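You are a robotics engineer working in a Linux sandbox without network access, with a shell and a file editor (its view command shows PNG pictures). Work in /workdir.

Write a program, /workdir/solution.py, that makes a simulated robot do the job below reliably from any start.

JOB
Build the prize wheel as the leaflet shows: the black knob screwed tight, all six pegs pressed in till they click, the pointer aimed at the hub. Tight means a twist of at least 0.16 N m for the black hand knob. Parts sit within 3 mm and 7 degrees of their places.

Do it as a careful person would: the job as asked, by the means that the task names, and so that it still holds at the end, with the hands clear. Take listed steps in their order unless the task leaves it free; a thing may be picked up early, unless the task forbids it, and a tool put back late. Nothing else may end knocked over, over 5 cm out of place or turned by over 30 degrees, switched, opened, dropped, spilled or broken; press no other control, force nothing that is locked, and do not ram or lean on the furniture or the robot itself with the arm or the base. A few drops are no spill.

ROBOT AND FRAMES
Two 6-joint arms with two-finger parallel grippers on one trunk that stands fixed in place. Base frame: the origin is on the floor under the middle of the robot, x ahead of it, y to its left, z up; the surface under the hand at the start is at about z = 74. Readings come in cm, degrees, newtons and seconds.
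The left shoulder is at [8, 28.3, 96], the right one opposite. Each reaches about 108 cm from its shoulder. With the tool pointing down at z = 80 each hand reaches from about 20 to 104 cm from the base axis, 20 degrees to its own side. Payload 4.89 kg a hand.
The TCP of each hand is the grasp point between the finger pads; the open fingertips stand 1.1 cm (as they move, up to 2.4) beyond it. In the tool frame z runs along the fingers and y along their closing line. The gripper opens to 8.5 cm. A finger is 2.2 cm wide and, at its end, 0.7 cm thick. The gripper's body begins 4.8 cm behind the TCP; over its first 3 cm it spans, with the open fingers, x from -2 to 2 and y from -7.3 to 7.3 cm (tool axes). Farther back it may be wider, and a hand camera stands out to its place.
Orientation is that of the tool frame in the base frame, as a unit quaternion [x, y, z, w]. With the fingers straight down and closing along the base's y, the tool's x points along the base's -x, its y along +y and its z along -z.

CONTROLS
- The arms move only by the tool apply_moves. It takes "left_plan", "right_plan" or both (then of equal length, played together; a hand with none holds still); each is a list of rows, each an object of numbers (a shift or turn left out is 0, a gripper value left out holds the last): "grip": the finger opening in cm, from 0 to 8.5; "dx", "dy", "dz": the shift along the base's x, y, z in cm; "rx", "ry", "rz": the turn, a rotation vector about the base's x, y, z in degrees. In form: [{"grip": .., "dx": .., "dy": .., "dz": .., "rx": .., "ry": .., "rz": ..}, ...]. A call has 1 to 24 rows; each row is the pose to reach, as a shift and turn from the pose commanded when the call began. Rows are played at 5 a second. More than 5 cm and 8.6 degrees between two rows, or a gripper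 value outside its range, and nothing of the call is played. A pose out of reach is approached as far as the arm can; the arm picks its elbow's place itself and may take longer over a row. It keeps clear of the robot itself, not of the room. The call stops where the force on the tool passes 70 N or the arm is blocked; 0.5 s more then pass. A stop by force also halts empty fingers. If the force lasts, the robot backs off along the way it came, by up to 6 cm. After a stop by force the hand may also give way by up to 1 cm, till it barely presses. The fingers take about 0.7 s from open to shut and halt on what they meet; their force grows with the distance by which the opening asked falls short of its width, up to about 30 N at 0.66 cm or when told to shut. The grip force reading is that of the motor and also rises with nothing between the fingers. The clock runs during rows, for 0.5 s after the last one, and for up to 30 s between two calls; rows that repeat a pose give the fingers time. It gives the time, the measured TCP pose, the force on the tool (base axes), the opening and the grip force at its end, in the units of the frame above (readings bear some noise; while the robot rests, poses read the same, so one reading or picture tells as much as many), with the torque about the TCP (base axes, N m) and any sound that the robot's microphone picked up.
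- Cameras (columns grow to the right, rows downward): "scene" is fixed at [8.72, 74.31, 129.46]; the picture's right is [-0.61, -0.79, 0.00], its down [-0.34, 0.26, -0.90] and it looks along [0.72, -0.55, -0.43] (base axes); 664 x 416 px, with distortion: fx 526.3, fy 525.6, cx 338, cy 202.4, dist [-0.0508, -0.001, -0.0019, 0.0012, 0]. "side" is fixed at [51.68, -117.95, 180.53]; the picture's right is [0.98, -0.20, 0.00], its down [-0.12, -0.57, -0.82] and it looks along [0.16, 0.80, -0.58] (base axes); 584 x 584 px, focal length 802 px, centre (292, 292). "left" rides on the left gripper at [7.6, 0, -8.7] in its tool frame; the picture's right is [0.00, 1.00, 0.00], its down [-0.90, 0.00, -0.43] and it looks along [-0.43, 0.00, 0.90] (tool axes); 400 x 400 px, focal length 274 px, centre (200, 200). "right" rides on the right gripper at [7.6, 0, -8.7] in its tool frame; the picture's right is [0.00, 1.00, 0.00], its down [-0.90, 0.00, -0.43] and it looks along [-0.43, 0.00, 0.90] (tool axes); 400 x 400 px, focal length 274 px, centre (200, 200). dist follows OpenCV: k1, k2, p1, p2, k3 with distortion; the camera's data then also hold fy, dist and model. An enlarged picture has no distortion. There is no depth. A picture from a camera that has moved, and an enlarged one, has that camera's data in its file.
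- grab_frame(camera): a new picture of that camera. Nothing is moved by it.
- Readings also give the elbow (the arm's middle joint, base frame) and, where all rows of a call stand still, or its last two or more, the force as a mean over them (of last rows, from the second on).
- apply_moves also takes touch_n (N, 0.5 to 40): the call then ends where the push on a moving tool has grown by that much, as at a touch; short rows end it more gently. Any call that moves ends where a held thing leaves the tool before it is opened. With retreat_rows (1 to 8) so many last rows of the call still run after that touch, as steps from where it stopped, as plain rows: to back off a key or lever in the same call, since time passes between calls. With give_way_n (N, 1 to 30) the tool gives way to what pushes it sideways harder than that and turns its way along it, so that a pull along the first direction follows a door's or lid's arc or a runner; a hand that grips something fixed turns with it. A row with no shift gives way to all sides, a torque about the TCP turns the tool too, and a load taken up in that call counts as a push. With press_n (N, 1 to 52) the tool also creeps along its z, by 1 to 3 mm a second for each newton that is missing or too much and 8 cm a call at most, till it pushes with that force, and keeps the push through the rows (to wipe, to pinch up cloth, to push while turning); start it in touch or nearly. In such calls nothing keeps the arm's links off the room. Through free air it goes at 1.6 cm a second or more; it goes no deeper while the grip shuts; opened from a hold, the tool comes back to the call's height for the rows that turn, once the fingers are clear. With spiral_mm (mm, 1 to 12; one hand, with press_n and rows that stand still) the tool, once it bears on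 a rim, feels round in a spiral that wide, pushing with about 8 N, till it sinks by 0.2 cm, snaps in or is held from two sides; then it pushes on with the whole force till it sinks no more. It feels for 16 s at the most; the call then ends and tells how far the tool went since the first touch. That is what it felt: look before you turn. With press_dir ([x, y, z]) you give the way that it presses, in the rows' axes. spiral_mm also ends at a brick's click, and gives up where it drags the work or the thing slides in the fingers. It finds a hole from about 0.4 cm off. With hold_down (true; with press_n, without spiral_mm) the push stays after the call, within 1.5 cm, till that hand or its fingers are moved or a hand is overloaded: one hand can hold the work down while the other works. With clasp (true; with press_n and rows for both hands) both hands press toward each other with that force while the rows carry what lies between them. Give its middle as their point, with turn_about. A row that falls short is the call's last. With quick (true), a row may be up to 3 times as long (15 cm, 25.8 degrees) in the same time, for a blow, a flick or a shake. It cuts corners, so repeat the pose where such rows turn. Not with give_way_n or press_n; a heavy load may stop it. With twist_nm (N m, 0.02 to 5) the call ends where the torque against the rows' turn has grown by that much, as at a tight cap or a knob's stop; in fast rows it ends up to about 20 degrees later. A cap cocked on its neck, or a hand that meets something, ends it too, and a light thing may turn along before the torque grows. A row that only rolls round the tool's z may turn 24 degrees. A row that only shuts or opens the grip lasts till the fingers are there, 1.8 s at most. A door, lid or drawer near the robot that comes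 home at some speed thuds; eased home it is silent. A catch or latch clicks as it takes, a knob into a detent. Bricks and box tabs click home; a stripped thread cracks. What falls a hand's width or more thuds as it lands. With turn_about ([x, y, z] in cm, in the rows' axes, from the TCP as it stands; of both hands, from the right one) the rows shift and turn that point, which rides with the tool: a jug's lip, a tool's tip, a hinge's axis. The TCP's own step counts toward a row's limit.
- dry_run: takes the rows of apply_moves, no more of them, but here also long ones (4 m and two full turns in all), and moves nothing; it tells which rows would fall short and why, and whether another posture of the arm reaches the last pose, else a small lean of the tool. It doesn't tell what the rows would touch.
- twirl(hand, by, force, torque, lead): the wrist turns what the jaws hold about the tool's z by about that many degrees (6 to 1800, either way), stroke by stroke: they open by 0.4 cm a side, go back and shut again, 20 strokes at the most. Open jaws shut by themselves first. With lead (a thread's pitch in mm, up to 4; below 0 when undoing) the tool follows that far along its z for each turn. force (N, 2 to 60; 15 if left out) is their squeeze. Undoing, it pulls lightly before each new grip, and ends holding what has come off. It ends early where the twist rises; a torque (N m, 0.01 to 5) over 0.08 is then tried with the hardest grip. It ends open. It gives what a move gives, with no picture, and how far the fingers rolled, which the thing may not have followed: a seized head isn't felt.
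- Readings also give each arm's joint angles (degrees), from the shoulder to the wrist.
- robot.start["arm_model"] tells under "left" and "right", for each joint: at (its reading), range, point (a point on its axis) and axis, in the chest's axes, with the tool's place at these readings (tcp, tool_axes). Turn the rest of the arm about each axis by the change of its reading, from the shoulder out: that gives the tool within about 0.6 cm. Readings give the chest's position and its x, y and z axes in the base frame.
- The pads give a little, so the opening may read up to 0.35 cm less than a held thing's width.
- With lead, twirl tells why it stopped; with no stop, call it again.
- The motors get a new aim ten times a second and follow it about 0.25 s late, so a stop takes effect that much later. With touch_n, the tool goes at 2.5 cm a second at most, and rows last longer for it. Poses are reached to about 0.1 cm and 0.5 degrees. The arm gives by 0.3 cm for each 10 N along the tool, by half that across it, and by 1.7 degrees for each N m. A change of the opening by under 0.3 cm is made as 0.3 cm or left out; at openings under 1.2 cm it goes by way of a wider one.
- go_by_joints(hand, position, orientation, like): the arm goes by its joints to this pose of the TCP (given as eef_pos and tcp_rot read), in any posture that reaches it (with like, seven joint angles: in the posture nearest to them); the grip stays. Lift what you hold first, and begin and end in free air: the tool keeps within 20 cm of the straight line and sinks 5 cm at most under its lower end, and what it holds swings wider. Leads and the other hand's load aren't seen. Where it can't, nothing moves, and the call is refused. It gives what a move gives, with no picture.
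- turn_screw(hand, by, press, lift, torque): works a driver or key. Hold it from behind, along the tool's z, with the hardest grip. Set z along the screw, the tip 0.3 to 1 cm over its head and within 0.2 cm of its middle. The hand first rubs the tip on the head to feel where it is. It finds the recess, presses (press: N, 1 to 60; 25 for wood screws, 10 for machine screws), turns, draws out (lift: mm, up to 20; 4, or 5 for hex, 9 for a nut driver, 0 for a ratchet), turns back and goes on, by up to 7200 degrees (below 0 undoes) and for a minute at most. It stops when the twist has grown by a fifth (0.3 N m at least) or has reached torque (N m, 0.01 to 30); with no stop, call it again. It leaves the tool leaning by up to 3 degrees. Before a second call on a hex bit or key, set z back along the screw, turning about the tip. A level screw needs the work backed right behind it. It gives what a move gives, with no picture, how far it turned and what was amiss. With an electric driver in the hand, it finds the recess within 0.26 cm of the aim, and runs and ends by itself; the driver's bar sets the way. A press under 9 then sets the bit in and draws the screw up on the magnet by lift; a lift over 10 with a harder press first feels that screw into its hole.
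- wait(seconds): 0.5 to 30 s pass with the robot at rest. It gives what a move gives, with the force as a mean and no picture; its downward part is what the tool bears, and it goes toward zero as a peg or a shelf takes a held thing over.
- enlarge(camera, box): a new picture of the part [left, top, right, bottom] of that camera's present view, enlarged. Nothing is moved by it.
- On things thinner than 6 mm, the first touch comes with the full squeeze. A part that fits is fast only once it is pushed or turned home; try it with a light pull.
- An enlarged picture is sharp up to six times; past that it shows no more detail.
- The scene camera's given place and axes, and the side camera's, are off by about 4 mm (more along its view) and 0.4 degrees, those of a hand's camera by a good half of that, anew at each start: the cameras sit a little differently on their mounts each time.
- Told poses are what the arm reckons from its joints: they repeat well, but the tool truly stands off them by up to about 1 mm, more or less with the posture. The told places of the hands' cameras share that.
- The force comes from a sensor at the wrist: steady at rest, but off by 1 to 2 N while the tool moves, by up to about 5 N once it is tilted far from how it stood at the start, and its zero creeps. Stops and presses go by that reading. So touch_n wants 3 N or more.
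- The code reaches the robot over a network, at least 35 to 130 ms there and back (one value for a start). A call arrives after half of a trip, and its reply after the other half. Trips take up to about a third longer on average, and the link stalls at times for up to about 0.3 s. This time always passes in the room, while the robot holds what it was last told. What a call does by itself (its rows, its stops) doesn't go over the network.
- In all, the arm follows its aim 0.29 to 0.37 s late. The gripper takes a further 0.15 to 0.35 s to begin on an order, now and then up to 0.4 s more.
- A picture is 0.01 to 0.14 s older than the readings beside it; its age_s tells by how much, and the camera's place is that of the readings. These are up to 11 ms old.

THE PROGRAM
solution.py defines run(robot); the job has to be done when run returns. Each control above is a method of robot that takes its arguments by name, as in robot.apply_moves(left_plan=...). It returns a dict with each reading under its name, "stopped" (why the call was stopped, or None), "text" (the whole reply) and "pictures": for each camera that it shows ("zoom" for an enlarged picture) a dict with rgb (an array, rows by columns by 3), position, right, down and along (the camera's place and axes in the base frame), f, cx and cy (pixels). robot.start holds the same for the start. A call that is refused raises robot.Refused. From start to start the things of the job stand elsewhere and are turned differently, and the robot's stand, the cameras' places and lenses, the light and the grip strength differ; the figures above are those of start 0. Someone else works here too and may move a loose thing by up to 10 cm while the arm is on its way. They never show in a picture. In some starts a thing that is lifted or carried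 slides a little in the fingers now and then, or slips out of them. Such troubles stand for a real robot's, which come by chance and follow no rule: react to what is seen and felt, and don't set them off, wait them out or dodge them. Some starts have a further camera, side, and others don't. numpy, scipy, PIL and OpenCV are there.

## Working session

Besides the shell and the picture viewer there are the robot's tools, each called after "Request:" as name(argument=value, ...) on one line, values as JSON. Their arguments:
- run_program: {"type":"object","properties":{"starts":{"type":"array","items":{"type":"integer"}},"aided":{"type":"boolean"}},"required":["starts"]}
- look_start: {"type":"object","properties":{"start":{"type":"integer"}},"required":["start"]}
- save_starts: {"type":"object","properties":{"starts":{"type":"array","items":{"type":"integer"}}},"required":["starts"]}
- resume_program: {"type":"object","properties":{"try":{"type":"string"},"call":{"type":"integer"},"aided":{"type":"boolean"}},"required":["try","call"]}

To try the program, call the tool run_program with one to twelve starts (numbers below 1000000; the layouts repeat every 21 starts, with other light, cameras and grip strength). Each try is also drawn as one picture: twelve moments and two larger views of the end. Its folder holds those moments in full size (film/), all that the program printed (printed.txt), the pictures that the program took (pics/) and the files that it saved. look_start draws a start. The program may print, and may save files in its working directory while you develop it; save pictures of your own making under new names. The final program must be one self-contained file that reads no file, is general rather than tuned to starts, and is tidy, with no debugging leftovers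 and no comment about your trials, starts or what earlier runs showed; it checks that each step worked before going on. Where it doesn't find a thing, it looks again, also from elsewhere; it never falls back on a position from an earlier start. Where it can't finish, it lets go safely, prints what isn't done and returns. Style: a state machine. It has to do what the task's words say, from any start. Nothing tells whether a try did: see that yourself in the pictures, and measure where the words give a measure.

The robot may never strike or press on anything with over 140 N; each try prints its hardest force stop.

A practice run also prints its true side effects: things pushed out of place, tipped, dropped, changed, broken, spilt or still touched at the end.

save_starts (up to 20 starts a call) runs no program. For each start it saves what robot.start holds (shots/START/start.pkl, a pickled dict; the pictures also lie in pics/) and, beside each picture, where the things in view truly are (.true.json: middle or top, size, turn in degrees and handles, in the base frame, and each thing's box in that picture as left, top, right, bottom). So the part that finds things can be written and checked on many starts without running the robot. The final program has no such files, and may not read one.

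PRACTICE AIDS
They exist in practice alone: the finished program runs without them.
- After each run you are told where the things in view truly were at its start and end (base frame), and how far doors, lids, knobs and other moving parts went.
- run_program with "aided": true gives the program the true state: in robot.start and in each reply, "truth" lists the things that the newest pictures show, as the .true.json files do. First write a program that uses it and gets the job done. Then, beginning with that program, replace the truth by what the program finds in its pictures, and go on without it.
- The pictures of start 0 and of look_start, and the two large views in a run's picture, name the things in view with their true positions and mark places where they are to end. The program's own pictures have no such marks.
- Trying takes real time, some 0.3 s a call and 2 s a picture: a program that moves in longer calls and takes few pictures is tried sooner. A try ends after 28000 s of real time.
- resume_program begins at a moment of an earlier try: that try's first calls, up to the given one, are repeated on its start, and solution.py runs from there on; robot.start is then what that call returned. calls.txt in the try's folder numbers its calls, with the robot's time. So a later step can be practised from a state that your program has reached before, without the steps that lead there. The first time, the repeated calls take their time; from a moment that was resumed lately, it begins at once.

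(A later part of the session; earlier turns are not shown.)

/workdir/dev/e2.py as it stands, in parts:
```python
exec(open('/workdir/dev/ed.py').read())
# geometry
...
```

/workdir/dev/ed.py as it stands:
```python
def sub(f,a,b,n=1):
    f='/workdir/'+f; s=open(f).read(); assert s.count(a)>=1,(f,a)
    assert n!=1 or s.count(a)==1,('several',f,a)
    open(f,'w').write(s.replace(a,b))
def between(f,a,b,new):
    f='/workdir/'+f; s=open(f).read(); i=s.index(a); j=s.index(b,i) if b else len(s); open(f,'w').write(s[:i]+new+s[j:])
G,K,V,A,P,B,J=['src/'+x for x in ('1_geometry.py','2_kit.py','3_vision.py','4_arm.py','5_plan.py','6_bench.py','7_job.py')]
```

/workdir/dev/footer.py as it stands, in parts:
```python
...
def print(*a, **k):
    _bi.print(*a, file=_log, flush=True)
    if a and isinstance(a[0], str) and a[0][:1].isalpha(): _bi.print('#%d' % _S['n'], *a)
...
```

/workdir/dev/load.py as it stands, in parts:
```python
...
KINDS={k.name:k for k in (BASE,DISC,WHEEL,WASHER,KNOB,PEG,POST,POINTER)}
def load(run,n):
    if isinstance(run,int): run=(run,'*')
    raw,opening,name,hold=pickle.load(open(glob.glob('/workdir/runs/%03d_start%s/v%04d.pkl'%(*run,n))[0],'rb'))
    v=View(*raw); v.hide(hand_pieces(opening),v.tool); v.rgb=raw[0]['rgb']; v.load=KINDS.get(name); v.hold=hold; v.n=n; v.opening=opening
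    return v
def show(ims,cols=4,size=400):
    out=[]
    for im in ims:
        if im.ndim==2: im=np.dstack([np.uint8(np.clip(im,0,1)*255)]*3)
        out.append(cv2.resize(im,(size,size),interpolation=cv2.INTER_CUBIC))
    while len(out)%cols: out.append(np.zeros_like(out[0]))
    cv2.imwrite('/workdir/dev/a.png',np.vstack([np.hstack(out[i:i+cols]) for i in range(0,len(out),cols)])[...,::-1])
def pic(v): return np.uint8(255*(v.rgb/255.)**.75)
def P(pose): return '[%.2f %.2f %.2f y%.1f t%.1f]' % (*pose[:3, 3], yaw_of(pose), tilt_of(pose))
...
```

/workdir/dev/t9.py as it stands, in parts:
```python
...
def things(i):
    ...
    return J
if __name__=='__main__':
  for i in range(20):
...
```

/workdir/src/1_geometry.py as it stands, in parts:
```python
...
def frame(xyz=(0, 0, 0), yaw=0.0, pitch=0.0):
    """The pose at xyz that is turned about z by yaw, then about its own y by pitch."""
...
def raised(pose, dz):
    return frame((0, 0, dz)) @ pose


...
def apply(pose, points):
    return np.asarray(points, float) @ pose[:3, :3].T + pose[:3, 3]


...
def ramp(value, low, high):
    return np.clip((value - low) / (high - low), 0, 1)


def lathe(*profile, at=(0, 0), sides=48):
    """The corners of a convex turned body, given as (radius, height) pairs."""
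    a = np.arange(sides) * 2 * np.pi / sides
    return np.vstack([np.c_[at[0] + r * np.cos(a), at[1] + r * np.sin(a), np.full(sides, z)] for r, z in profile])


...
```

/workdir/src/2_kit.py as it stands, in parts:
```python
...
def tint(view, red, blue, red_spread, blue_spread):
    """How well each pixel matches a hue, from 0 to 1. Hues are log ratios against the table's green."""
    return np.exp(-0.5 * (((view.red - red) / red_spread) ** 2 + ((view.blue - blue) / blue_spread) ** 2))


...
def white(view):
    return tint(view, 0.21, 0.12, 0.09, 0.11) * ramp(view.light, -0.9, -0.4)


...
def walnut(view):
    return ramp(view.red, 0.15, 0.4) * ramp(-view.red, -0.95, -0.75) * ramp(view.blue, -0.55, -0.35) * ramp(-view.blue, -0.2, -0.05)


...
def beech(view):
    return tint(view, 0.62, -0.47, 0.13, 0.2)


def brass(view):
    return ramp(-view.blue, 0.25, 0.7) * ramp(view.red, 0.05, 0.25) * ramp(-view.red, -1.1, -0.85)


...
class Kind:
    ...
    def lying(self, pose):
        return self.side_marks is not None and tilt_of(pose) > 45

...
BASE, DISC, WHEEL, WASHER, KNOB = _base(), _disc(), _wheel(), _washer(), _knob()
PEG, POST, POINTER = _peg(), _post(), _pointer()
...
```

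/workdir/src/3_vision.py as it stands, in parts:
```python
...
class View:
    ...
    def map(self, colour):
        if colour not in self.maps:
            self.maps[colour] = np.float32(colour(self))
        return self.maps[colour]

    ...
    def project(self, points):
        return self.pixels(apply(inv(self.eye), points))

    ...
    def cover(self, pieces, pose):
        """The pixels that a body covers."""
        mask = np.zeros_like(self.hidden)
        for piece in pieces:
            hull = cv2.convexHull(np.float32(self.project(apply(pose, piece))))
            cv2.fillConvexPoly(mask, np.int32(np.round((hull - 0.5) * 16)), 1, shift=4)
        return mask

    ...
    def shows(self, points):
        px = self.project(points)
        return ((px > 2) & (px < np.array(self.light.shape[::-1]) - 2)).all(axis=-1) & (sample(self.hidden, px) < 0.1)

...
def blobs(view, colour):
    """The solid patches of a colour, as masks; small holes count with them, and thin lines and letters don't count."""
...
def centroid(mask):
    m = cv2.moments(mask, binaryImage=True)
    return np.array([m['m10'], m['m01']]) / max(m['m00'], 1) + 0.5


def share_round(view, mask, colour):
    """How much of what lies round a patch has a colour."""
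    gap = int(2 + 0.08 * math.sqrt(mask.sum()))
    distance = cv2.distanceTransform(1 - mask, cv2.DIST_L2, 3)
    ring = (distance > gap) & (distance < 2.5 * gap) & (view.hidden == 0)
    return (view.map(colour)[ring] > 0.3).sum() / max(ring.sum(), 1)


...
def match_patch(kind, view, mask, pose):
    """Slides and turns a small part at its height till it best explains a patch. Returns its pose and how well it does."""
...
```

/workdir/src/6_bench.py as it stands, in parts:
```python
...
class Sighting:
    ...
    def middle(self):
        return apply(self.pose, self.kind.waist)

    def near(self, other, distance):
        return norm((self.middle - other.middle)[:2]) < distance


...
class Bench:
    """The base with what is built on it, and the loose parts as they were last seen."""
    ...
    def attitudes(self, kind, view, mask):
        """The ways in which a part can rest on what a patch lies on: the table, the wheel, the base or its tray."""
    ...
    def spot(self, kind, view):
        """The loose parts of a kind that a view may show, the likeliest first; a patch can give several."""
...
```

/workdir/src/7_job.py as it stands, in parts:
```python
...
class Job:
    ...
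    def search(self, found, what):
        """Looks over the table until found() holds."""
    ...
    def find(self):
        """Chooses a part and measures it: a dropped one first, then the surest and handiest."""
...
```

```bash
cd /workdir && awk '/== find post/,/== recover/' runs/020_start17/log.txt | cut -c1-210 | head -60; python3 dev/brief.py '020*' | cut -c1-170 | grep -v nowhere; grep -h HOLD runs/020*/log.txt | awk '{print $3,$6,$7,$8,$9,$10,$11,$12,$13,$14,$15}' | paste - - - ; tail -qn3 runs/020*/log.txt | grep cpu
```

```text
== find post  cpu 28
   #351 t740 r  [92.83 -15.04 16.58 y11.1 l4.7] F[ 0.  -0.7 -0.3] T[0.11, -0.01, -0.01] o8.53  
   #353 t741 r  [91.47 -8.07 16.56 y11.1 l4.7] F[ 0.4 -1.  -0.2] T[0.15, 0.04, 0.0] o8.53  
      measure v352 post 2 guesses -> [93.49 -11.34 2.05 y0.0 t0.0] q0.97
   chose [93.49 -11.34 2.05 y0.0 t0.0] 1.00 of ['93,-11,2.0:1.00']
== plan post  cpu 28
   #355 t746 r  [43.92 -46.02 25.94 y-26.3 l-0.4] F[ 0.6 -0.2  0. ] T[0.06, 0.09, -0.01] o8.53  
   #356 t750 l  [63.96 4.91 23.00 y-21.4 l-0.3] F[1.  1.2 0.1] T[-0.17, 0.14, 0.02] o8.53  
   grasp right [93.31 -11.34 5.69 y0.0 l6.0] 1.1 True [75.55 -0.09 1.40 y0.0 t0.0]
== pick post  cpu 30
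   #358 t755 l  [43.93 45.96 26.01 y26.5 l0.1] F[ 1.6  0.3 -0.1] T[-0.03, 0.21, 0.03] o8.53  
   #359 t759 r  [93.30 -11.33 10.23 y0.1 l5.5] F[ 0.6 -1.1 -0.6] T[0.17, 0.06, 0.01] o3.17  
      fit v360 beech q0.98 [ 0.04 -0.01 -0.   -0.    0.   -0.35]
        -> [93.53 -11.35 2.05 y-0.3 t0.0]
   #361 t761 r  [93.38 -11.44 8.76 y-0.4 l5.8] F[ 0.7 -0.8 -0.4] T[0.1, 0.09, 0.02] o3.17  
   #362 t763 r {'touch_n': 8} [93.35 -11.34 5.68 y-0.3 l5.8] F[ 0.1 -1.   0. ] T[0.14, 0.01, 0.02] o3.17  
   #363 t764 r  [93.34 -11.31 5.72 y-0.5 l5.8] F[ 0.1 -0.9  0.1] T[0.13, 0.02, 0.01] o2.02  
   #364 t767 r  [93.36 -11.34 7.84 y-0.5 l5.8] F[ 0.1 -0.9 -0.8] T[0.12, 0.0, 0.0] o2.02  
== set_down post  cpu 30
   #365 t771 r  [75.35 -0.09 7.97 y0.1 l5.7] F[-0.4 -1.2 -0.1] T[0.18, -0.07, 0.02] o2.02  
   #366 t773 r {'touch_n': 5} [75.40 -0.07 5.02 y0.1 l5.8] F[ 0.4 -0.6  1.7] T[0.08, 0.02, 0.01] o2.02  
   #367 t775 r  [75.38 -0.07 4.98 y0.1 l5.8] F[ 0.9 -0.9 -0.2] T[0.12, 0.11, 0.01] o2.59  
   #368 t777 r  [75.35 -0.08 9.06 y0.1 l5.8] F[ 0.5 -1.1 -0.5] T[0.16, 0.05, 0.0] o2.59  
== find post  cpu 30
   #369 t781 r  [43.95 -45.99 25.96 y-26.7 l0.1] F[-0.1 -0.5 -0.3] T[0.1, -0.01, -0.01] o2.59  
   #370 t785 l  [78.14 -2.40 15.98 y48.3 l0.1] F[1.5 0.9 0.6] T[-0.13, 0.23, 0.01] o8.53  
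   #372 t787 l  [72.93 2.27 15.95 y48.3 l0.1] F[1.5 1.  0.1] T[-0.14, 0.2, 0.03] o8.53  
   chose [75.59 -0.06 1.35 y0.3 t0.2] 1.00 of []
== find post  cpu 31
   #375 t790 l  [74.96 36.05 22.96 y6.2 l0.1] F[ 1.1 -0.4  0.8] T[0.04, 0.14, 0.0] o8.53  
   #377 t793 l  [43.96 45.94 25.97 y26.3 l0.2] F[1.9 0.6 0.2] T[-0.07, 0.26, 0.01] o8.53  
   #378 t796 r  [75.97 -17.95 22.98 y8.5 l-0.0] F[ 0.3 -0.7 -0.6] T[0.09, 0.03, 0.0] o8.53  
   #380 t800 r  [44.00 -46.02 25.91 y-26.5 l0.1] F[ 0.3 -0.7 -0.4] T[0.12, 0.05, 0.0] o8.53  
   #381 t803 l  [77.97 8.02 22.97 y-15.6 l0.1] F[1.3 1.6 0.4] T[-0.21, 0.19, 0.01] o8.53  
   #383 t807 l  [87.94 45.00 22.97 y11.5 l-0.3] F[1.5 0.7 0.2] T[-0.11, 0.2, -0.01] o8.53  
   #385 t810 l  [87.96 14.97 22.99 y-9.2 l0.3] F[-0.1  1.4  0.3] T[-0.19, -0.01, 0.01] o8.53  
   #387 t814 l  [43.96 45.96 25.96 y26.3 l-0.0] F[2.  0.4 0.4] T[-0.05, 0.28, 0.0] o8.53  
   #388 t818 r  [88.01 -14.98 22.97 y9.2 l-0.0] F[ 0.4 -0.4 -0.6] T[0.06, 0.05, 0.0] o8.53  
   #390 t820 r  [62.02 -15.00 22.98 y13.3 l-0.0] F[ 0.5 -0.7 -0.5] T[0.12, 0.06, 0.0] o8.53  
   #392 t824 r  [43.98 -45.96 25.98 y-26.5 l-0.0] F[ 0.5 -0.7 -0.2] T[0.1, 0.07, 0.0] o8.53  
   #393 t826 l  [61.95 14.98 22.95 y-13.2 l-0.1] F[0.8 0.8 0.9] T[-0.11, 0.12, 0.0] o8.53  
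   #395 t829 l  [61.97 45.01 23.00 y16.9 l0.2] F[1.6 0.8 0.2] T[-0.1, 0.23, 0.0] o8.53  
   #397 t832 l  [74.94 62.01 22.90 y26.7 l-0.1] F[1.4 0.7 0. ] T[-0.1, 0.2, 0.01] o8.53  
   #399 t835 l  [43.97 45.97 26.04 y26.7 l0.0] F[1.4 0.7 0.7] T[-0.1, 0.19, 0.01] o8.53  
   #400 t837 r  [74.95 -41.93 22.96 y-11.4 l-0.2] F[ 0.3 -1.  -0.5] T[0.15, 0.05, -0.01] o8.53  
find: the post is nowhere to be seen
== recover post  cpu 33
== find post  cpu 33
   #407 t848 r  [43.97 -45.94 25.97 y-26.5 l-0.0] F[-0.1 -0.5 -0.3] T[0.09, -0.02, 0.0] o8.53  
   #408 t851 l  [75.00 35.96 22.97 y6.3 l0.1] F[ 1.5  0.1 -0.1] T[-0.02, 0.23, 0.01] o8.53  
   #410 t854 l  [43.98 45.97 25.99 y26.6 l-0.1] F[ 1.1  0.9 -0.1] T[-0.1, 0.14, 0.01] o8.53  
   #411 t857 r  [76.02 -18.01 22.96 y8.5 l-0.0] F[-0.3 -0.8 -0.4] T[0.12, -0.04, -0.01] o8.53  
   #413 t861 r  [43.98 -45.98 26.02 y-26.5 l0.1] F[ 0.6 -0.8 -0.7] T[0.13, 0.09, -0.01] o8.53  
   #414 t864 l  [77.95 7.98 22.99 y-15.6 l0.0] F[2.1 0.5 0.6] T[-0.07, 0.29, 0.01] o8.53  
   #416 t868 l  [87.95 44.99 23.04 y11.4 l-0.4] F[ 1.5  1.1 -0.3] T[-0.15, 0.21, 0.01] o8.53  
   #418 t870 l  [87.93 14.93 23.00 y-9.3 l0.2] F[1.9 1.5 0.3] T[-0.21, 0.28, 0.01] o8.53  
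   #420 t874 l  [44.00 45.95 26.00 y26.5 l0.2] F[ 0.8 -0.1  0.7] T[0.02, 0.12, 0.02] o8.53  
   #421 t878 r  [88.03 -15.01 22.96 y9.4 l-0.4] F[ 0.5 -1.1 -0.6] T[0.16, 0.07, 0.01] o8.53  
   #423 t881 r  [61.95 -15.04 23.01 y13.1 l-0.0] F[ 0.5 -0.8 -0.9] T[0.13, 0.08, -0.01] o8.53  
   #425 t884 r  [44.01 -45.98 26.01 y-26.7 l-0.1] F[ 0.3 -0.6 -0.7] T[0.09, 0.05, 0.0] o8.53  
## 020_start13

disc: l#46 l0 g-0.00
whee: l#66 l-0 g-0.02 w-0
wash:
wash:
wash: r#102 l-0 <set_down>
wash: l#119 l-0 g-0.03 w-1
knob: l#138 l-0 tw -0.02 0.0 0.01 0.01 -0.01 0.01 -0.02 tw 0.17 0.18 0.21 0.26 w+4
peg: l#227 l0 g0.45 <click> g0.15 snap w-0
peg: l#248 l2 g0.45 <click> g0.16 snap w+0
peg: l#269 l-0 g0.45 <click> g0.12 snap w+1
peg: l#289 l-0 g0.71 g0.66 SPIRAL#298 g0.18 <click> g0.09 snap w+1
peg: l#312 l2 g0.46 <click> g0.17 snap w+2
peg: l#332 l9 g0.47 <click> g0.16 snap w+3
post:
post: r#359 l14 g-0.00 w+2
poin:
poin: r#388 l5 <set_down>
poin: l#404 l-0 g0.01 w+2 !!the prize wheel is built
## 020_start17

disc: l#50 l0 g-0.00
whee: l#70 l0 g0.00 w+0
wash:
wash:
wash: r#106 l0 <set_down>
wash: l#124 l0 g-0.01 w-0
knob: l#143 l-0 tw 0.17 0.21 0.25 0.29 w+2
peg: l#231 l14 g0.42 <click> g0.10 snap w-0
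peg: l#252 l5 g0.43 <click> g0.14 snap w-0
peg: l#272 l5 g0.47 <click> g0.15 snap w+0
peg: r#294 l3 g0.45 <click> g0.15 snap w+1
peg: l#315 l10 g0.43 <click> g0.13 snap w+0
peg: r#337 l10 g0.46 <click> g0.12 snap w+1
post: r#362 l5 <set_down>
post:
## 020_start2

disc: l#50 l0 g-0.01
whee: l#70 l-0 g0.00 w+0
wash: r#96 l0 <set_down>
wash: l#112 l-0 g0.01 w+0
knob: l#131 l-0 tw 0.17 0.18 0.23 0.24 0.3 w+5
peg: l#220 l5 g0.44 <click> g0.15 snap w-0
peg: l#240 l2 g0.62 g0.54 <click> g0.27 snap w-0
peg: l#261 l-0 g0.43 <click> g0.13 snap w-0
peg: l#282 l-0 g0.41 <click> g0.15 snap w-0
peg: l#302 l0 g0.45 <click> g0.16 snap w+1
peg: l#323 l-0 g0.48 <click> g0.17 snap w-0
post: r#344 l5 g-0.05 w+2
poin:
poin: r#373 l0 <set_down>
poin: l#391 l-0 g0.03 w+1 !!the prize wheel is built
disc [-0.02 0.02 0.01] yaw -56.0 tilt 0   	wheel [-0.09 0.01 -0.02] yaw -93.0 tilt 0   	washer [-0.13 -0. 0.01] yaw -123.0 tilt 0   
knob [-0.06 0.01 -0.03] yaw 147.0 tilt 1   	peg [-0.03 0.03 -0.05] yaw -68.0 tilt 1   	peg [-0.06 0.07 -0.06] yaw -67.0 tilt 0   
peg [-0.01 0.04 -0.03] yaw -67.0 tilt 0   	peg [-0.03 0.03 -0.07] yaw -66.0 tilt 0   	peg [-0.04 0.07 -0.02] yaw -65.0 tilt 0   
peg [-0.02 0.05 -0.08] yaw -64.0 tilt 0   	post [ 0.1 -0. -0.04] yaw -7.0 tilt 0  	pointer [0.01 0.05 0.05] yaw -97.0 tilt 0   
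disc [-0.01 0.04 0.01] yaw 170.0 tilt 0   	wheel [ 0.12 0.05 -0.02] yaw -73.0 tilt 0  	washer [ 0.02 0.06 -0. ] yaw -118.0 tilt 0 
knob [0.01 0.06 0.01] yaw 47.0 tilt 1   	peg [-0.01 0.07 -0.08] yaw -76.0 tilt 0   	peg [ 0.07 0.06 -0.08] yaw -90.0 tilt 0  
peg [-0.01 0.03 -0.03] yaw -60.0 tilt 0   	peg [-0.06 0.06 -0.13] yaw -60.0 tilt 0   	peg [-0.01 0.08 -0.09] yaw -61.0 tilt 1   
peg [-0.03 0.06 -0.08] yaw -60.0 tilt 0   	disc [-0.04 -0.04 0.02] yaw 5.0 tilt 0   	wheel [-0.05 0.02 -0.01] yaw -176.0 tilt 0   
washer [-0.03 -0.02 0.02] yaw -115.0 tilt 0   	knob [-0.07 0.01 -0.04] yaw -116.0 tilt 0   	peg [-0.01 -0.01 -0.13] yaw -77.0 tilt 0   
peg [-0.02 -0.03 0.05] yaw -61.0 tilt 0   	peg [-0.06 0.02 -0.06] yaw -46.0 tilt 1   	peg [-0.01 -0.03 -0.09] yaw -46.0 tilt 0   
peg [-0.09 0.01 -0.05] yaw -75.0 tilt 1   	peg [-0.07 0.02 -0.03] yaw -76.0 tilt 1   	post [-0.04 -0.05 -0.07] yaw -91.0 tilt 0   
pointer [-0.04 -0.05 0.04] yaw 178.0 tilt 0   		
== leave pointer  cpu 30
== leave post  cpu 57
== leave pointer  cpu 28
```

```bash
cd /workdir && cat > dev/t16.py <<'E'
exec(open('/workdir/dev/load.py').read())
ims=[]; b=Bench(); b.base=frame((89.7,12,0),-76); b.wheel=raised(b.base,2.8)
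for n in (371,373,382):
    v=load((20,17),n); c=np.array([75.5,0,3]); p=v.project(c).astype(int); s=np.s_[max(p[1]-60,0):p[1]+60,max(p[0]-60,0):p[0]+60] if n>380 else np.s_[:,:]
    B=blobs(v,beech)
    ims+=[pic(v)[s],v.map(beech)[s],v.map(cloth)[s],sum(B)[s]*1.]
    for m in B: print(n,centroid(m),m.sum(),share_round(v,m,cloth),[(P(a),'%.2f'%match_patch(POST,v,m,a)[1]) for a in b.attitudes(POST,v,m)])
show(ims,4,330)
E
python3 dev/t16.py; awk '/== thread/,/== check knob/' runs/020_start13/log.txt | cut -c1-200 | tail -32
```

```text
371 [190.98 149.08] 1668 0.35780382479950645 [('[0.00 0.00 2.05 y0.0 t0.0]', '0.13'), ('[0.00 0.00 3.05 y0.0 t90.0]', '0.07')]
371 [155.86 183.11] 826 0.270509977827051 [('[0.00 0.00 2.05 y0.0 t0.0]', '0.06'), ('[0.00 0.00 3.05 y0.0 t90.0]', '0.04')]
371 [199.22 204.59] 1508 0.0 [('[0.00 0.00 2.05 y0.0 t0.0]', '0.11'), ('[0.00 0.00 3.05 y0.0 t90.0]', '0.07')]
373 [207.04 189.03] 8937 0.8591636872376807 [('[0.00 0.00 1.40 y0.0 t0.0]', '0.72'), ('[0.00 0.00 1.00 y0.0 t90.0]', '0.52')]
382 [130.32 147.19] 45 0.07633587786259542 [('[0.00 0.00 2.05 y0.0 t0.0]', '0.07'), ('[0.00 0.00 3.05 y0.0 t90.0]', '0.04')]
382 [119.5  149.03] 80 0.05027932960893855 [('[0.00 0.00 2.05 y0.0 t0.0]', '0.13'), ('[0.00 0.00 3.05 y0.0 t90.0]', '0.08')]
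382 [257.55 171.35] 40 0.0 [('[0.00 0.00 5.20 y0.0 t0.0]', '0.06'), ('[0.00 0.00 4.80 y0.0 t90.0]', '0.04')]
382 [236.32 196.94] 341 0.0 [('[0.00 0.00 5.20 y0.0 t0.0]', '0.49'), ('[0.00 0.00 4.80 y0.0 t90.0]', '0.36')]
382 [260.01 200.72] 59 0.0 [('[0.00 0.00 5.20 y0.0 t0.0]', '0.08'), ('[0.00 0.00 4.80 y0.0 t90.0]', '0.07')]
382 [203.4  199.97] 30 0.0 [('[0.00 0.00 5.20 y0.0 t0.0]', '0.05'), ('[0.00 0.00 4.80 y0.0 t90.0]', '0.04')]
382 [222.5 214.5] 25 0.0 [('[0.00 0.00 5.20 y0.0 t0.0]', '0.04'), ('[0.00 0.00 4.80 y0.0 t90.0]', '0.03')]
382 [254.41 228.87] 329 0.0 [('[0.00 0.00 5.20 y0.0 t0.0]', '0.38'), ('[0.00 0.00 4.80 y0.0 t90.0]', '0.30')]
382 [179.25 262.5 ] 57 0.0 [('[0.00 0.00 3.40 y0.0 t0.0]', '0.10'), ('[0.00 0.00 3.00 y0.0 t90.0]', '0.09')]
   #187 t385 l  [87.70 20.93 9.80 y7.6 l-0.4] F[-0.2 -0.1 -0.5] T[0.01, -0.02, 0.01] o4.66  
   #188 t390 l  [87.42 20.96 9.79 y149.4 l-0.3] F[ 0.  -0.5  0.3] T[0.08, 0.02, -0.01] o4.66  
   #189 t392 l  [87.42 20.96 9.81 y149.4 l-0.3] F[ 0.1 -0.5  0.1] T[0.09, 0.03, -0.01] o3.51  
   #190 t398 l {'twist_nm': 0.1} [87.59 21.04 9.79 y80.0 l-0.2] F[ 0.2 -0.9 -0.2] T[0.1, 0.0, 0.03] o3.51  
   #191 t402 l {'twist_nm': 0.1} [87.72 20.93 9.75 y10.0 l-0.4] F[ 0.3 -1.4 -0.1] T[0.08, 0.01, 0.03] o3.51  
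   #192 t407 l {'twist_nm': 0.1} [87.64 20.77 9.75 y-59.5 l-0.4] F[-2.3 -0.3 -0.4] T[0.08, -0.28, 0.04] o3.51  
   #193 t412 l {'twist_nm': 0.1} [87.55 20.83 9.73 y-129.2 l-0.4] F[-1.4  1.2 -0.3] T[-0.14, -0.29, 0.03] o3.51  
   #194 t414 l {'twist_nm': 0.1} [87.51 20.86 9.72 y-150.3 l-0.4] F[-2.8  3.5  2.3] T[-0.17, -0.22, 0.03] o3.51  
   #195 t416 l  [87.50 20.87 9.71 y-150.3 l-0.4] F[ 0.  -0.5 -0.2] T[0.07, 0.02, 0.0] o4.66  
   #196 t421 l  [87.69 20.95 9.67 y7.3 l-0.4] F[ 0.1 -0.6 -0.1] T[0.08, 0.03, -0.01] o4.66  
   #197 t426 l  [87.42 20.93 9.67 y149.4 l-0.3] F[ 0.1 -0.7 -0.3] T[0.1, 0.03, -0.01] o4.66  
   #198 t427 l  [87.48 21.00 9.69 y149.5 l-0.3] F[0.8 1.3 0.1] T[0.09, -0.03, 0.01] o3.51  
   #199 t434 l {'twist_nm': 0.1} [87.64 21.09 9.69 y80.0 l-0.2] F[3.  2.9 1.8] T[0.1, 0.02, 0.04] o3.51  
   #200 t438 l {'twist_nm': 0.1} [87.72 20.97 9.66 y10.0 l-0.3] F[ 0.  -1.1  0.1] T[0.09, -0.03, 0.03] o3.51  
   #201 t443 l {'twist_nm': 0.1} [87.68 20.78 9.64 y-59.7 l-0.3] F[-0.8 -0.7  0.1] T[0.06, -0.01, 0.04] o3.51  
   #202 t448 l {'twist_nm': 0.1} [87.51 20.76 9.63 y-129.3 l-0.3] F[-0.6 -0.2 -0.2] T[0.09, 0.03, 0.02] o3.51  
   #203 t450 l {'twist_nm': 0.1} [87.47 20.80 9.63 y-150.6 l-0.3] F[-0.3 -0.1 -0.2] T[0.1, 0.05, 0.03] o3.51  
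   #204 t452 l  [87.47 20.80 9.63 y-150.6 l-0.3] F[ 0.3 -0.6 -0.1] T[0.1, 0.06, 0.0] o4.66  
   #205 t457 l  [87.66 20.96 9.59 y7.6 l-0.3] F[-0.2 -0.6 -0.3] T[0.09, -0.01, 0.0] o4.66  
   #206 t462 l  [87.42 20.93 9.57 y149.4 l-0.4] F[ 0.  -0.2 -0.4] T[0.03, 0.02, -0.01] o4.66  
   #207 t463 l  [87.43 20.95 9.59 y149.4 l-0.4] F[0.6 0.9 0.4] T[0.04, -0.01, -0.02] o3.51  
   #208 t471 l {'twist_nm': 0.1} [87.57 21.03 9.57 y80.0 l-0.4] F[ 0.1 -0.8  0.1] T[0.09, 0.0, 0.04] o3.51  
   #209 t475 l {'twist_nm': 0.1} [87.71 20.93 9.55 y10.2 l-0.4] F[-0.4 -1.  -0.5] T[0.09, -0.04, 0.03] o3.51  
   #210 t480 l {'twist_nm': 0.1} [87.66 20.80 9.53 y-59.7 l-0.4] F[-0.3 -0.3 -0.3] T[0.01, 0.04, 0.03] o3.51  
   #211 t482 l {'twist_nm': 0.1} [87.62 20.78 9.53 y-78.7 l-0.5] F[ 0.5 -0.2  0.2] T[0.05, 0.13, -0.14] o3.51 STOP stopped in row 7 (left hand): the torque grew by the amount asked; the commanded pose
   #212 t484 l  [87.62 20.78 9.53 y-80.6 l-0.5] F[ 0.1 -0.5 -0.1] T[0.06, 0.02, 0.17] o3.51  
   #213 t486 l  [87.61 20.78 9.53 y-83.5 l-0.5] F[-0.4 -0.6  0.3] T[0.07, -0.01, 0.18] o3.51  
   #214 t487 l  [87.60 20.76 9.52 y-86.8 l-0.4] F[ 0.  -0.6  0.5] T[0.06, 0.04, 0.21] o3.51  
   #215 t489 l  [87.60 20.75 9.51 y-89.5 l-0.6] F[-0.3 -0.6 -0.4] T[0.08, 0.0, 0.26] o3.51  
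   #216 t491 l  [87.60 20.75 9.52 y-90.0 l-0.6] F[ 0.1 -0.5 -0.1] T[0.09, 0.02, 0.0] o4.07  
   #217 t492 l  [87.57 20.81 12.40 y-90.0 l-0.6] F[ 0.2 -0.6 -0.7] T[0.09, 0.04, -0.01] o4.07  
== check knob  cpu 13
```

View /workdir/dev/a.png

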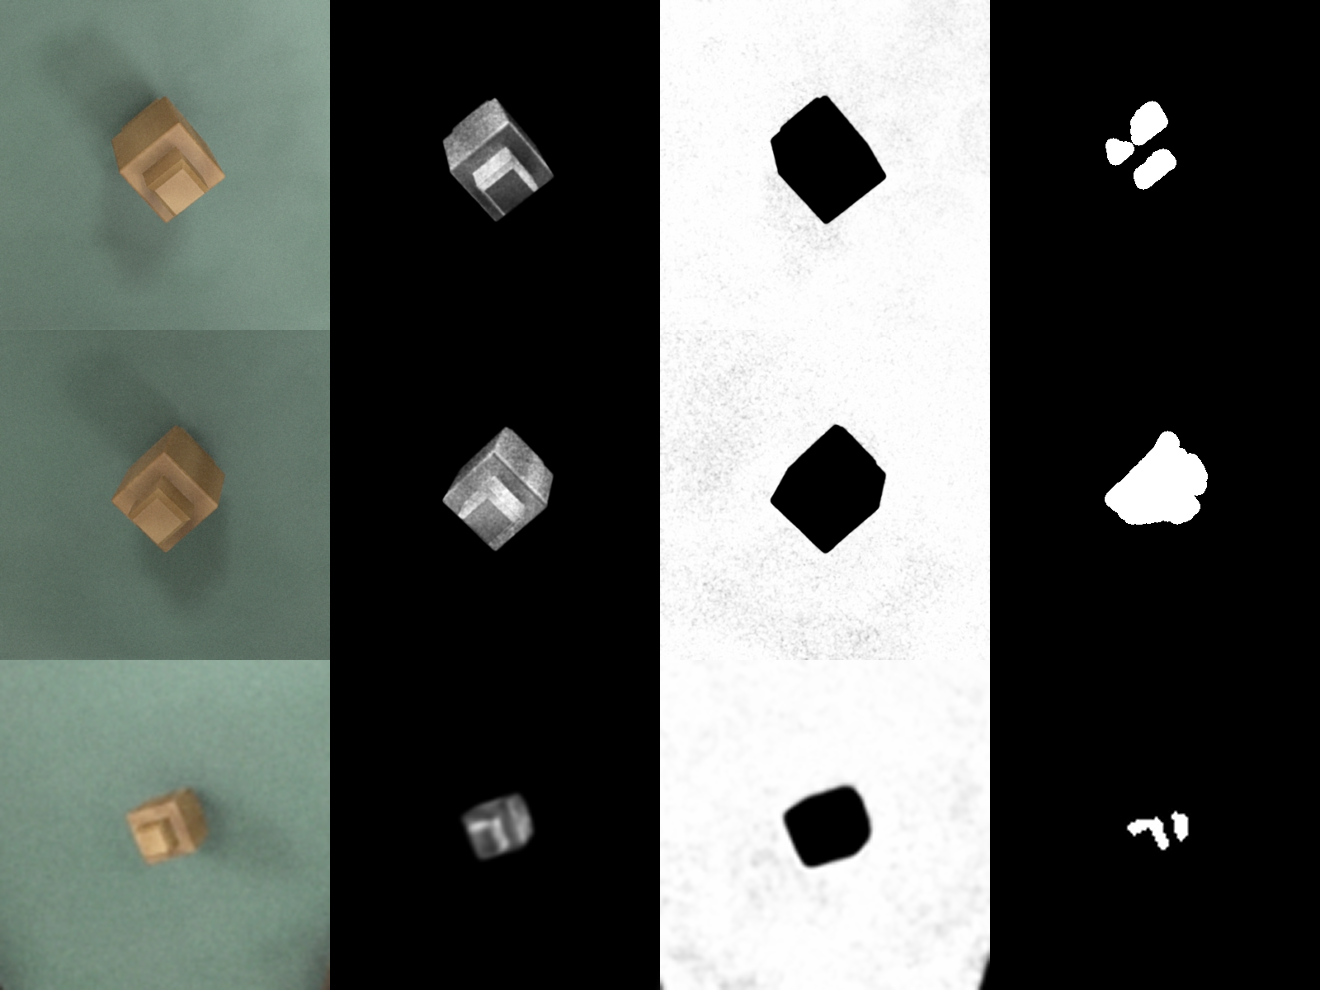

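```bash
cd /workdir && cat > dev/hues.py <<'E'
exec(open('/workdir/dev/load.py').read())
import re, os
C={'beech':POST,'brass':WASHER,'scarlet':POINTER,'black':KNOB}
rows={}
for f in sorted(glob.glob('/workdir/runs/0*/log.txt')):
    run=tuple(map(int,re.search(r'(\d+)_start(\d+)',f).groups()))
    if run[0]<16: continue
    L=open(f).read().split('\n'); st=''; got={}
    for i,l in enumerate(L):
        if l.startswith('=='): st=l.split()[1:3]
        m=re.match(r'\s+fit v(\d+) (\w+) q(\S+)',l)
        if m and st[0] in('find','pick') and float(m[3])>.8 and '->' in L[i+1]:
            p=re.search(r'\[(\S+) (\S+) (\S+) y(\S+) t(\S+)\]',L[i+1]); k=KINDS[st[1]]
            if float(p[5])<1: got.setdefault(k,[]).append((int(m[1]),frame([float(x) for x in p.groups()[:3]],float(p[4]))))
        m=re.match(r'\s+measure v(\d+) (\w+) .*\[(\S+) (\S+) (\S+) y(\S+) t(\S+)\] q(\S+)',l)
        if m and float(m[8])>.8 and float(m[7])<1: got.setdefault(KINDS[m[2]],[]).append((int(m[1]),frame([float(x) for x in m.groups()[2:5]],float(m[6]))))
    if run==(20,17): got[POST]+=[(n,frame((75.5,0,1.4))) for n in (371,373)]
    for k,vs in got.items():
        if k is WHEEL: continue
        for n,pose in vs[:4]:
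            try: v=load(run,n)
            except Exception: continue
            m=cv2.erode(v.cover(k.marks[0][0],pose),np.ones((9,9),np.uint8))&(1-v.hidden)
            if k in (WASHER,DISC,POINTER): m&=1-v.cover([lathe((.95,-.2),(.95,k.top+.1))],pose)
            m=m>0
            if m.sum()>100: rows.setdefault(k.name,[]).append((run,n,*[np.percentile(x[m],(5,50,95)) for x in (v.red,v.blue,v.light)],(v.map(k.blob)[m]>.45).mean()))
pickle.dump(rows,open('/workdir/dev/hues.pkl','wb'))
for k,R in rows.items():
    print(k,len(R)); A=np.array([np.r_[r[2],r[3],r[4],r[5]] for r in R])
    print('   min',A.min(0)); print('   med',np.median(A,0)); print('   max',A.max(0))
    if k in sys.argv:
        for r in R: print('  ',*r[:5],'%.2f'%r[5])
E
python3 dev/hues.py post
```

```text
disc 32
   min [ 0.19  0.2   0.21 -0.01  0.06  0.08 -0.17  0.31  0.55  0.89]
   med [0.22 0.22 0.24 0.06 0.08 0.09 0.54 0.72 0.77 1.  ]
   max [0.23 0.24 0.27 0.09 0.1  0.1  0.89 0.93 1.01 1.  ]
washer 46
   min [ 0.17  0.39  0.41 -1.42 -1.28 -1.08 -0.85 -0.27 -0.24  0.98]
   med [ 0.45  0.49  0.52 -1.21 -1.04 -0.87 -0.23  0.1   0.19  1.  ]
   max [ 0.49  0.52  0.65 -0.9  -0.83 -0.51  0.59  0.82  0.93  1.  ]
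knob 31
   min [ 0.15  0.18  0.21  0.02  0.07  0.17 -1.58 -1.14 -0.57  0.91]
   med [ 0.18  0.2   0.24  0.07  0.14  0.18 -1.07 -0.9  -0.31  0.97]
   max [ 0.19  0.23  0.28  0.13  0.17  0.2  -0.69 -0.59  0.03  1.  ]
peg 58
   min [ 0.19  0.21  0.23 -0.03  0.02  0.05 -0.62 -0.21  0.12  0.69]
   med [ 0.21  0.22  0.25  0.04  0.08  0.1  -0.1   0.24  0.48  1.  ]
   max [0.25 0.27 0.3  0.07 0.11 0.13 0.37 0.72 0.89 1.  ]
post 26
   min [ 0.45  0.5   0.56 -0.53 -0.44 -0.34 -0.25 -0.1   0.21  0.48]
   med [ 0.52  0.56  0.6  -0.48 -0.38 -0.29 -0.1   0.1   0.41  0.98]
   max [ 0.53  0.57  0.62 -0.42 -0.29 -0.2   0.2   0.43  0.71  1.  ]
   (16, 0) 325 [0.51 0.55 0.59] [-0.48 -0.36 -0.29] [-0.13  0.1   0.4 ] 0.97
   (16, 0) 327 [0.52 0.55 0.6 ] [-0.5  -0.41 -0.31] [-0.11  0.07  0.37] 0.99
   (17, 3) 377 [0.53 0.57 0.6 ] [-0.43 -0.32 -0.27] [0.2  0.42 0.71] 0.97
   (17, 3) 379 [0.53 0.57 0.62] [-0.46 -0.35 -0.28] [0.15 0.31 0.55] 0.98
   (17, 4) 331 [0.5  0.54 0.59] [-0.47 -0.35 -0.28] [0.18 0.43 0.71] 0.95
   (17, 4) 333 [0.51 0.55 0.61] [-0.52 -0.39 -0.3 ] [-0.02  0.18  0.41] 0.98
   (17, 5) 318 [0.5  0.53 0.58] [-0.42 -0.3  -0.25] [-0.1   0.21  0.54] 0.81
   (17, 5) 320 [0.51 0.54 0.6 ] [-0.47 -0.36 -0.28] [-0.24 -0.    0.24] 0.95
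   (17, 8) 320 [0.52 0.56 0.61] [-0.47 -0.39 -0.3 ] [-0.07  0.07  0.4 ] 0.99
   (17, 8) 322 [0.53 0.57 0.61] [-0.47 -0.4  -0.31] [0.04 0.17 0.41] 0.99
   (17, 9) 319 [0.52 0.56 0.6 ] [-0.47 -0.33 -0.26] [-0.06  0.2   0.51] 0.96
   (17, 9) 321 [0.52 0.57 0.62] [-0.52 -0.38 -0.29] [-0.16  0.06  0.3 ] 0.99
   (19, 10) 290 [0.51 0.55 0.6 ] [-0.48 -0.39 -0.29] [0.09 0.31 0.62] 0.98
   (19, 10) 292 [0.52 0.56 0.6 ] [-0.49 -0.4  -0.32] [-0.06  0.23  0.43] 0.99
   (19, 11) 223 [0.51 0.56 0.6 ] [-0.48 -0.39 -0.31] [-0.13  0.05  0.39] 0.99
   (19, 11) 225 [0.53 0.56 0.61] [-0.48 -0.4  -0.32] [-0.01  0.13  0.36] 0.99
   (19, 12) 235 [0.51 0.55 0.6 ] [-0.51 -0.44 -0.3 ] [-0.25 -0.02  0.46] 0.98
   (19, 12) 237 [0.52 0.56 0.61] [-0.53 -0.43 -0.34] [-0.19  0.08  0.27] 1.00
   (20, 13) 353 [0.52 0.55 0.59] [-0.44 -0.36 -0.28] [-0.15  0.1   0.54] 0.96
   (20, 13) 357 [0.52 0.56 0.6 ] [-0.48 -0.4  -0.31] [-0.24 -0.1   0.21] 0.99
   (20, 17) 352 [0.51 0.56 0.61] [-0.44 -0.33 -0.26] [-0.24  0.06  0.55] 0.93
   (20, 17) 360 [0.52 0.57 0.62] [-0.48 -0.38 -0.29] [-0.19 -0.    0.32] 0.99
   (20, 17) 371 [0.45 0.5  0.56] [-0.43 -0.29 -0.2 ] [-0.05  0.26  0.56] 0.48
   (20, 17) 373 [0.47 0.52 0.56] [-0.45 -0.33 -0.27] [-0.25  0.03  0.28] 0.84
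   (20, 2) 337 [0.53 0.57 0.61] [-0.51 -0.42 -0.33] [-0.14  0.05  0.35] 1.00
   (20, 2) 342 [0.53 0.56 0.61] [-0.48 -0.38 -0.28] [-0.05  0.17  0.48] 0.98
pointer 31
   min [ 1.05  1.14  1.25 -0.1   0.01  0.04 -0.59  0.26  0.33  1.  ]
   med [1.22 1.29 1.33 0.   0.06 0.08 0.2  0.52 0.56 1.  ]
   max [1.28 1.37 1.43 0.06 0.09 0.11 0.73 0.75 0.79 1.  ]
```

```bash
cd /workdir && cat > dev/hues2.py <<'E'
exec(open('/workdir/dev/load.py').read())
import re
rows={}
def add(name,v,m):
    m=(m>0)&(v.hidden==0)
    if m.sum()>60: rows.setdefault(name,[]).append(np.r_[tuple(np.percentile(x[m],(5,50,95)) for x in (v.red,v.blue,v.light))])
for f in sorted(glob.glob('/workdir/runs/0*/log.txt')):
    run=tuple(map(int,re.search(r'(\d+)_start(\d+)',f).groups()))
    if run[0]<16: continue
    L=open(f).read().split('\n'); st=''
    for i,l in enumerate(L):
        if l.startswith('=='): st=l.split()[1:3]
        m=re.match(r'\s+fit v(\d+) (\w+) q(\S+)',l)
        if m and float(m[3])>.7 and '->' in L[i+1]:
            p=re.search(r'\[(\S+) (\S+) (\S+) y(\S+) t(\S+)\]',L[i+1]); pose=frame([float(x) for x in p.groups()[:3]],float(p[4]))
            if st==['pick','wheel']:
                v=load(run,int(m[1])); add('hub',v,cv2.erode(v.cover(WHEEL.marks[2][0],pose),np.ones((7,7),np.uint8))&(1-v.cover([lathe((1,2),(1,2.9))],pose)))
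            if st==['check','disc'] and m[2]=='off_cloth':
                v=load(run,int(m[1])); add('walnut',v,v.cover([lathe((9,2))],pose)&(1-v.cover([lathe((3.5,2),(3.5,8))],pose)))
            if st==['aim','post']:
                v=load(run,int(m[1])); add('nose',v,v.cover([lathe((1.9,0))],pose)&(1-v.cover([lathe((1.2,0))],pose))&(1-v.cover(POST.solid,v.tool@v.hold)))
            if st in(['pick','post'],['pick','peg']) and pose[2,3]>1.5:
                k=KINDS[st[1]]; v=load(run,int(m[1])); add('birch',v,v.cover([lathe((1.7,0))],pose)&(1-cv2.dilate(v.cover(k.solid,pose),np.ones((9,9),np.uint8))))
for k,R in rows.items():
    print(k,len(R)); A=np.array(R)
    print('   min',A.min(0)); print('   med',np.median(A,0)); print('   max',A.max(0))
E
python3 dev/hues2.py
```

```text
hub 16
   min [ 0.47  0.53  0.56 -0.73 -0.38 -0.32 -0.18  0.11  0.34]
   med [ 0.52  0.55  0.7  -0.6  -0.35 -0.29 -0.05  0.29  0.48]
   max [ 0.54  0.57  0.8  -0.39 -0.27 -0.19  0.17  0.41  0.62]
birch 89
   min [ 0.32  0.33  0.34 -0.2  -0.15 -0.11 -0.57 -0.35 -0.17]
   med [ 0.34  0.35  0.37 -0.11 -0.07 -0.06 -0.29  0.1   0.19]
   max [ 0.38  0.4   0.42 -0.06 -0.04 -0.02  0.18  0.55  0.61]
nose 8
   min [ 0.22  0.38  0.43 -0.17 -0.09 -0.01 -0.48 -0.27  0.12]
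   med [ 0.35  0.41  0.47 -0.06  0.02  0.08 -0.24  0.    0.22]
   max [ 0.46  0.5   0.54 -0.01  0.06  0.11  0.    0.14  0.46]
walnut 30
   min [ 0.34  0.41  0.49 -0.18 -0.08  0.02 -0.33 -0.08  0.18]
   med [ 0.38  0.45  0.52 -0.16 -0.03  0.06 -0.26  0.02  0.27]
   max [ 0.42  0.48  0.54 -0.14 -0.    0.08 -0.08  0.2   0.42]
```

```bash
cd /workdir && cat > dev/t17.py <<'E'
exec(open('/workdir/dev/t9.py').read().split("if __name__")[0])
import re
S={}; F={}
for f in sorted(glob.glob('/workdir/runs/0*/log.txt')):
    run=tuple(map(int,re.search(r'(\d+)_start(\d+)',f).groups()))
    if run[0]<16 or run[1]%21==20: continue
    L=open(f).read(); m=re.search(r'#(\d+)',L[L.find('== calibrate'):]) if '== calibrate' in L else None
    if not m: continue
    T=things(run[1]%21)
    for n in range(1,int(m[1])):
        if not glob.glob('/workdir/runs/%03d_start%d/v%04d.pkl'%(*run,n)): continue
        v=load(run,n); b=Bench(); b.base=[p for k,p in T if k is BASE][0]; b.loose=[Sighting(k,p,1) for k,p in T if k is WHEEL]
        for k in (DISC,WHEEL,WASHER,KNOB,PEG,POST,POINTER):
            found=b.spot(k,v); true=[Sighting(k,p,1) for kk,p in T if kk is k]
            for t in true:
                if v.shows(apply(t.pose,k.points)).all():
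                    hit=[p for p in found if p.near(t,1.5)]
                    S.setdefault(k.name,[]).append((round(hit[0].score,2) if hit else 0,run,n,bool(hit) and (k.lying(hit[0].pose) or abs(hit[0].pose[2,3]-k.tray)>.1)))
            F.setdefault(k.name,[]).extend((round(p.score,2),*np.int32(p.middle[:2])) for p in found if not any(p.near(t,2) for t in true))
for k,R in S.items():
    R.sort(); print(k,len(R),'median',R[len(R)//2][0],'worst',[r[:3] for r in R[:4]],'wrong level',[r[:3] for r in R if r[3]][:5]); print('     false',len(F[k]),[tuple(map(float,x)) for x in sorted(F[k])[::-1][:6]])
E
python3 dev/t17.py
cat > /tmp/e.py <<'E'
exec(open('/workdir/dev/ed.py').read())
sub(K,"    return tint(view, 0.62, -0.47, 0.13, 0.2)","    return band(view.red, 0.36, 0.46, 0.68, 0.8) * band(view.blue, -0.7, -0.55, -0.26, -0.14)")
sub(K,"ramp(view.red, 0.15, 0.4) * ramp(-view.red, -0.95, -0.75) * ramp(view.blue, -0.55, -0.35) * ramp(-view.blue, -0.2, -0.05)","band(view.red, 0.15, 0.4, 0.75, 0.95) * band(view.blue, -0.55, -0.35, 0.05, 0.2)")
sub(K,"ramp(-view.blue, 0.25, 0.7) * ramp(view.red, 0.05, 0.25) * ramp(-view.red, -1.1, -0.85)","ramp(-view.blue, 0.4, 0.8) * band(view.red, 0.05, 0.25, 0.85, 1.1)")
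sub(K,"tint(view, 0.21, 0.12, 0.09, 0.11)","tint(view, 0.215, 0.10, 0.09, 0.11)")
sub(G,"def lathe(",'''def band(value, *corners):
    """0 outside the outer two of four corners, and 1 between the inner two."""
    return ramp(value, *corners[:2]) - ramp(value, *corners[2:])


def lathe(''')
E
python3 /tmp/e.py; echo; python3 dev/t17.py; python3 dev/t16.py | head -4
```

```text
disc 17 median 0.97 worst [(np.float64(0.9), (16, 0), 3), (np.float64(0.91), (20, 2), 3), (np.float64(0.92), (17, 2), 3), (np.float64(0.92), (17, 5), 3)] wrong level []
     false 1 [(0.58, 99.0, 72.0)]
washer 26 median 0.75 worst [(0, (16, 0), 18), (0, (17, 1), 18), (np.float64(0.64), (19, 10), 18), (np.float64(0.7), (16, 0), 6)] wrong level []
     false 5 [(0.74, 102.0, 2.0), (0.72, 102.0, 3.0), (0.61, 73.0, 57.0), (0.58, 63.0, 52.0), (0.56, 68.0, 52.0)]
peg 193 median 0.89 worst [(0, (19, 10), 6), (np.float64(0.48), (17, 2), 6), (np.float64(0.49), (16, 0), 6), (np.float64(0.49), (20, 2), 6)] wrong level [(np.float64(0.48), (17, 2), 6), (np.float64(0.49), (16, 0), 6), (np.float64(0.49), (20, 2), 6)]
     false 42 [(0.69, 60.0, 3.0), (0.68, 80.0, 0.0), (0.67, 84.0, 52.0), (0.65, 89.0, 61.0), (0.64, 84.0, 52.0), (0.64, 60.0, 3.0)]
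pointer 34 median 0.83 worst [(np.float64(0.73), (16, 0), 18), (np.float64(0.73), (19, 10), 18), (np.float64(0.77), (19, 10), 6), (np.float64(0.79), (17, 2), 6)] wrong level []
     false 0 []
knob 19 median 0.88 worst [(0, (17, 3), 9), (0, (19, 12), 18), (np.float64(0.55), (16, 0), 9), (np.float64(0.55), (19, 12), 9)] wrong level []
     false 0 []
post 30 median 0.74 worst [(0, (17, 4), 16), (np.float64(0.59), (17, 3), 16), (np.float64(0.63), (17, 3), 18), (np.float64(0.67), (17, 3), 6)] wrong level []
     false 4 [(0.59, 80.0, 47.0), (0.58, 78.0, 31.0), (0.51, 77.0, 35.0), (0.47, 77.0, 24.0)]
wheel 11 median 0.69 worst [(np.float64(0.58), (17, 6), 3), (np.float64(0.61), (19, 12), 11), (np.float64(0.64), (16, 0), 11), (np.float64(0.68), (17, 3), 3)] wrong level []
     false 0 []

disc 17 median 0.97 worst [(np.float64(0.9), (16, 0), 3), (np.float64(0.91), (17, 2), 3), (np.float64(0.91), (20, 2), 3), (np.float64(0.92), (17, 5), 3)] wrong level []
     false 1 [(0.58, 99.0, 72.0)]
washer 26 median 0.67 worst [(0, (16, 0), 18), (0, (17, 1), 18), (0, (19, 10), 18), (0, (19, 12), 18)] wrong level []
     false 4 [(0.63, 103.0, 3.0), (0.58, 88.0, 48.0), (0.56, 88.0, 48.0), (0.56, 77.0, 55.0)]
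peg 193 median 0.92 worst [(0, (16, 0), 16), (0, (17, 2), 6), (0, (17, 2), 6), (0, (19, 10), 6)] wrong level [(np.float64(0.49), (16, 0), 6), (np.float64(0.76), (19, 10), 18), (np.float64(0.81), (19, 12), 18)]
     false 44 [(0.71, 60.0, 3.0), (0.67, 84.0, 52.0), (0.65, 89.0, 61.0), (0.65, 80.0, 0.0), (0.64, 84.0, 52.0), (0.64, 60.0, 3.0)]
pointer 34 median 0.83 worst [(np.float64(0.73), (16, 0), 18), (np.float64(0.73), (19, 10), 18), (np.float64(0.77), (19, 10), 6), (np.float64(0.79), (17, 2), 6)] wrong level []
     false 0 []
knob 19 median 0.88 worst [(0, (17, 3), 9), (0, (19, 12), 18), (np.float64(0.55), (16, 0), 9), (np.float64(0.55), (19, 12), 9)] wrong level []
     false 0 []
post 30 median 0.85 worst [(np.float64(0.72), (17, 1), 6), (np.float64(0.77), (17, 3), 18), (np.float64(0.79), (17, 1), 18), (np.float64(0.79), (19, 10), 16)] wrong level []
     false 23 [(0.87, 88.0, -16.0), (0.85, 88.0, -11.0), (0.85, 88.0, -11.0), (0.82, 88.0, -11.0), (0.81, 88.0, -25.0), (0.72, 90.0, -5.0)]
wheel 11 median 0.69 worst [(np.float64(0.58), (17, 6), 3), (np.float64(0.61), (19, 12), 11), (np.float64(0.64), (16, 0), 11), (np.float64(0.68), (17, 3), 3)] wrong level []
     false 0 []
371 [200.01 193.58] 11343 1.0 [('[0.00 0.00 1.40 y0.0 t0.0]', '0.92'), ('[0.00 0.00 1.00 y0.0 t90.0]', '0.64')]
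373 [206.97 193.11] 11709 1.0 [('[0.00 0.00 1.40 y0.0 t0.0]', '0.94'), ('[0.00 0.00 1.00 y0.0 t90.0]', '0.63')]
382 [122.4  147.44] 427 0.9934065934065934 [('[0.00 0.00 1.40 y0.0 t0.0]', '0.75'), ('[0.00 0.00 1.00 y0.0 t90.0]', '0.52')]
382 [259.26 171.86] 25 0.0 [('[0.00 0.00 5.20 y0.0 t0.0]', '0.03'), ('[0.00 0.00 4.80 y0.0 t90.0]', '0.03')]
```

```bash
cd /workdir && cat > /tmp/e.py <<'E'
exec(open('/workdir/dev/ed.py').read())
sub(K,"ramp(-view.blue, 0.4, 0.8)","ramp(-view.blue, 0.25, 0.7)")
E
python3 /tmp/e.py; cat > dev/t18.py <<'E'
exec(open('/workdir/dev/t9.py').read().split("if __name__")[0])
ims=[]
for run,n,k in (((17,3),9,KNOB),((19,12),18,KNOB),((16,0),9,KNOB),((16,0),18,WASHER),((17,1),18,WASHER),((17,2),6,PEG),((16,0),16,PEG),((19,10),18,PEG)):
    v=load(run,n); b=Bench(); T=things(run[1]); b.base=[p for kk,p in T if kk is BASE][0]; found=b.spot(k,v)
    true=[Sighting(k,p,1) for kk,p in T if kk is k and v.shows(apply(p,k.points)).all()]
    t=min(true,key=lambda t:max([p.score for p in found if p.near(t,1.5) and abs(p.pose[2,3]-k.tray)<.1],default=0))
    p=v.project(t.middle).astype(int); s=np.s_[max(p[1]-45,0):p[1]+45,max(p[0]-45,0):p[0]+45]
    ims+=[pic(v)[s],v.map(k.blob)[s],(sum(blobs(v,k.blob))+0*v.light)[s]]
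show(ims,6,240)
E
python3 dev/t18.py
```

```text
(no output)
```

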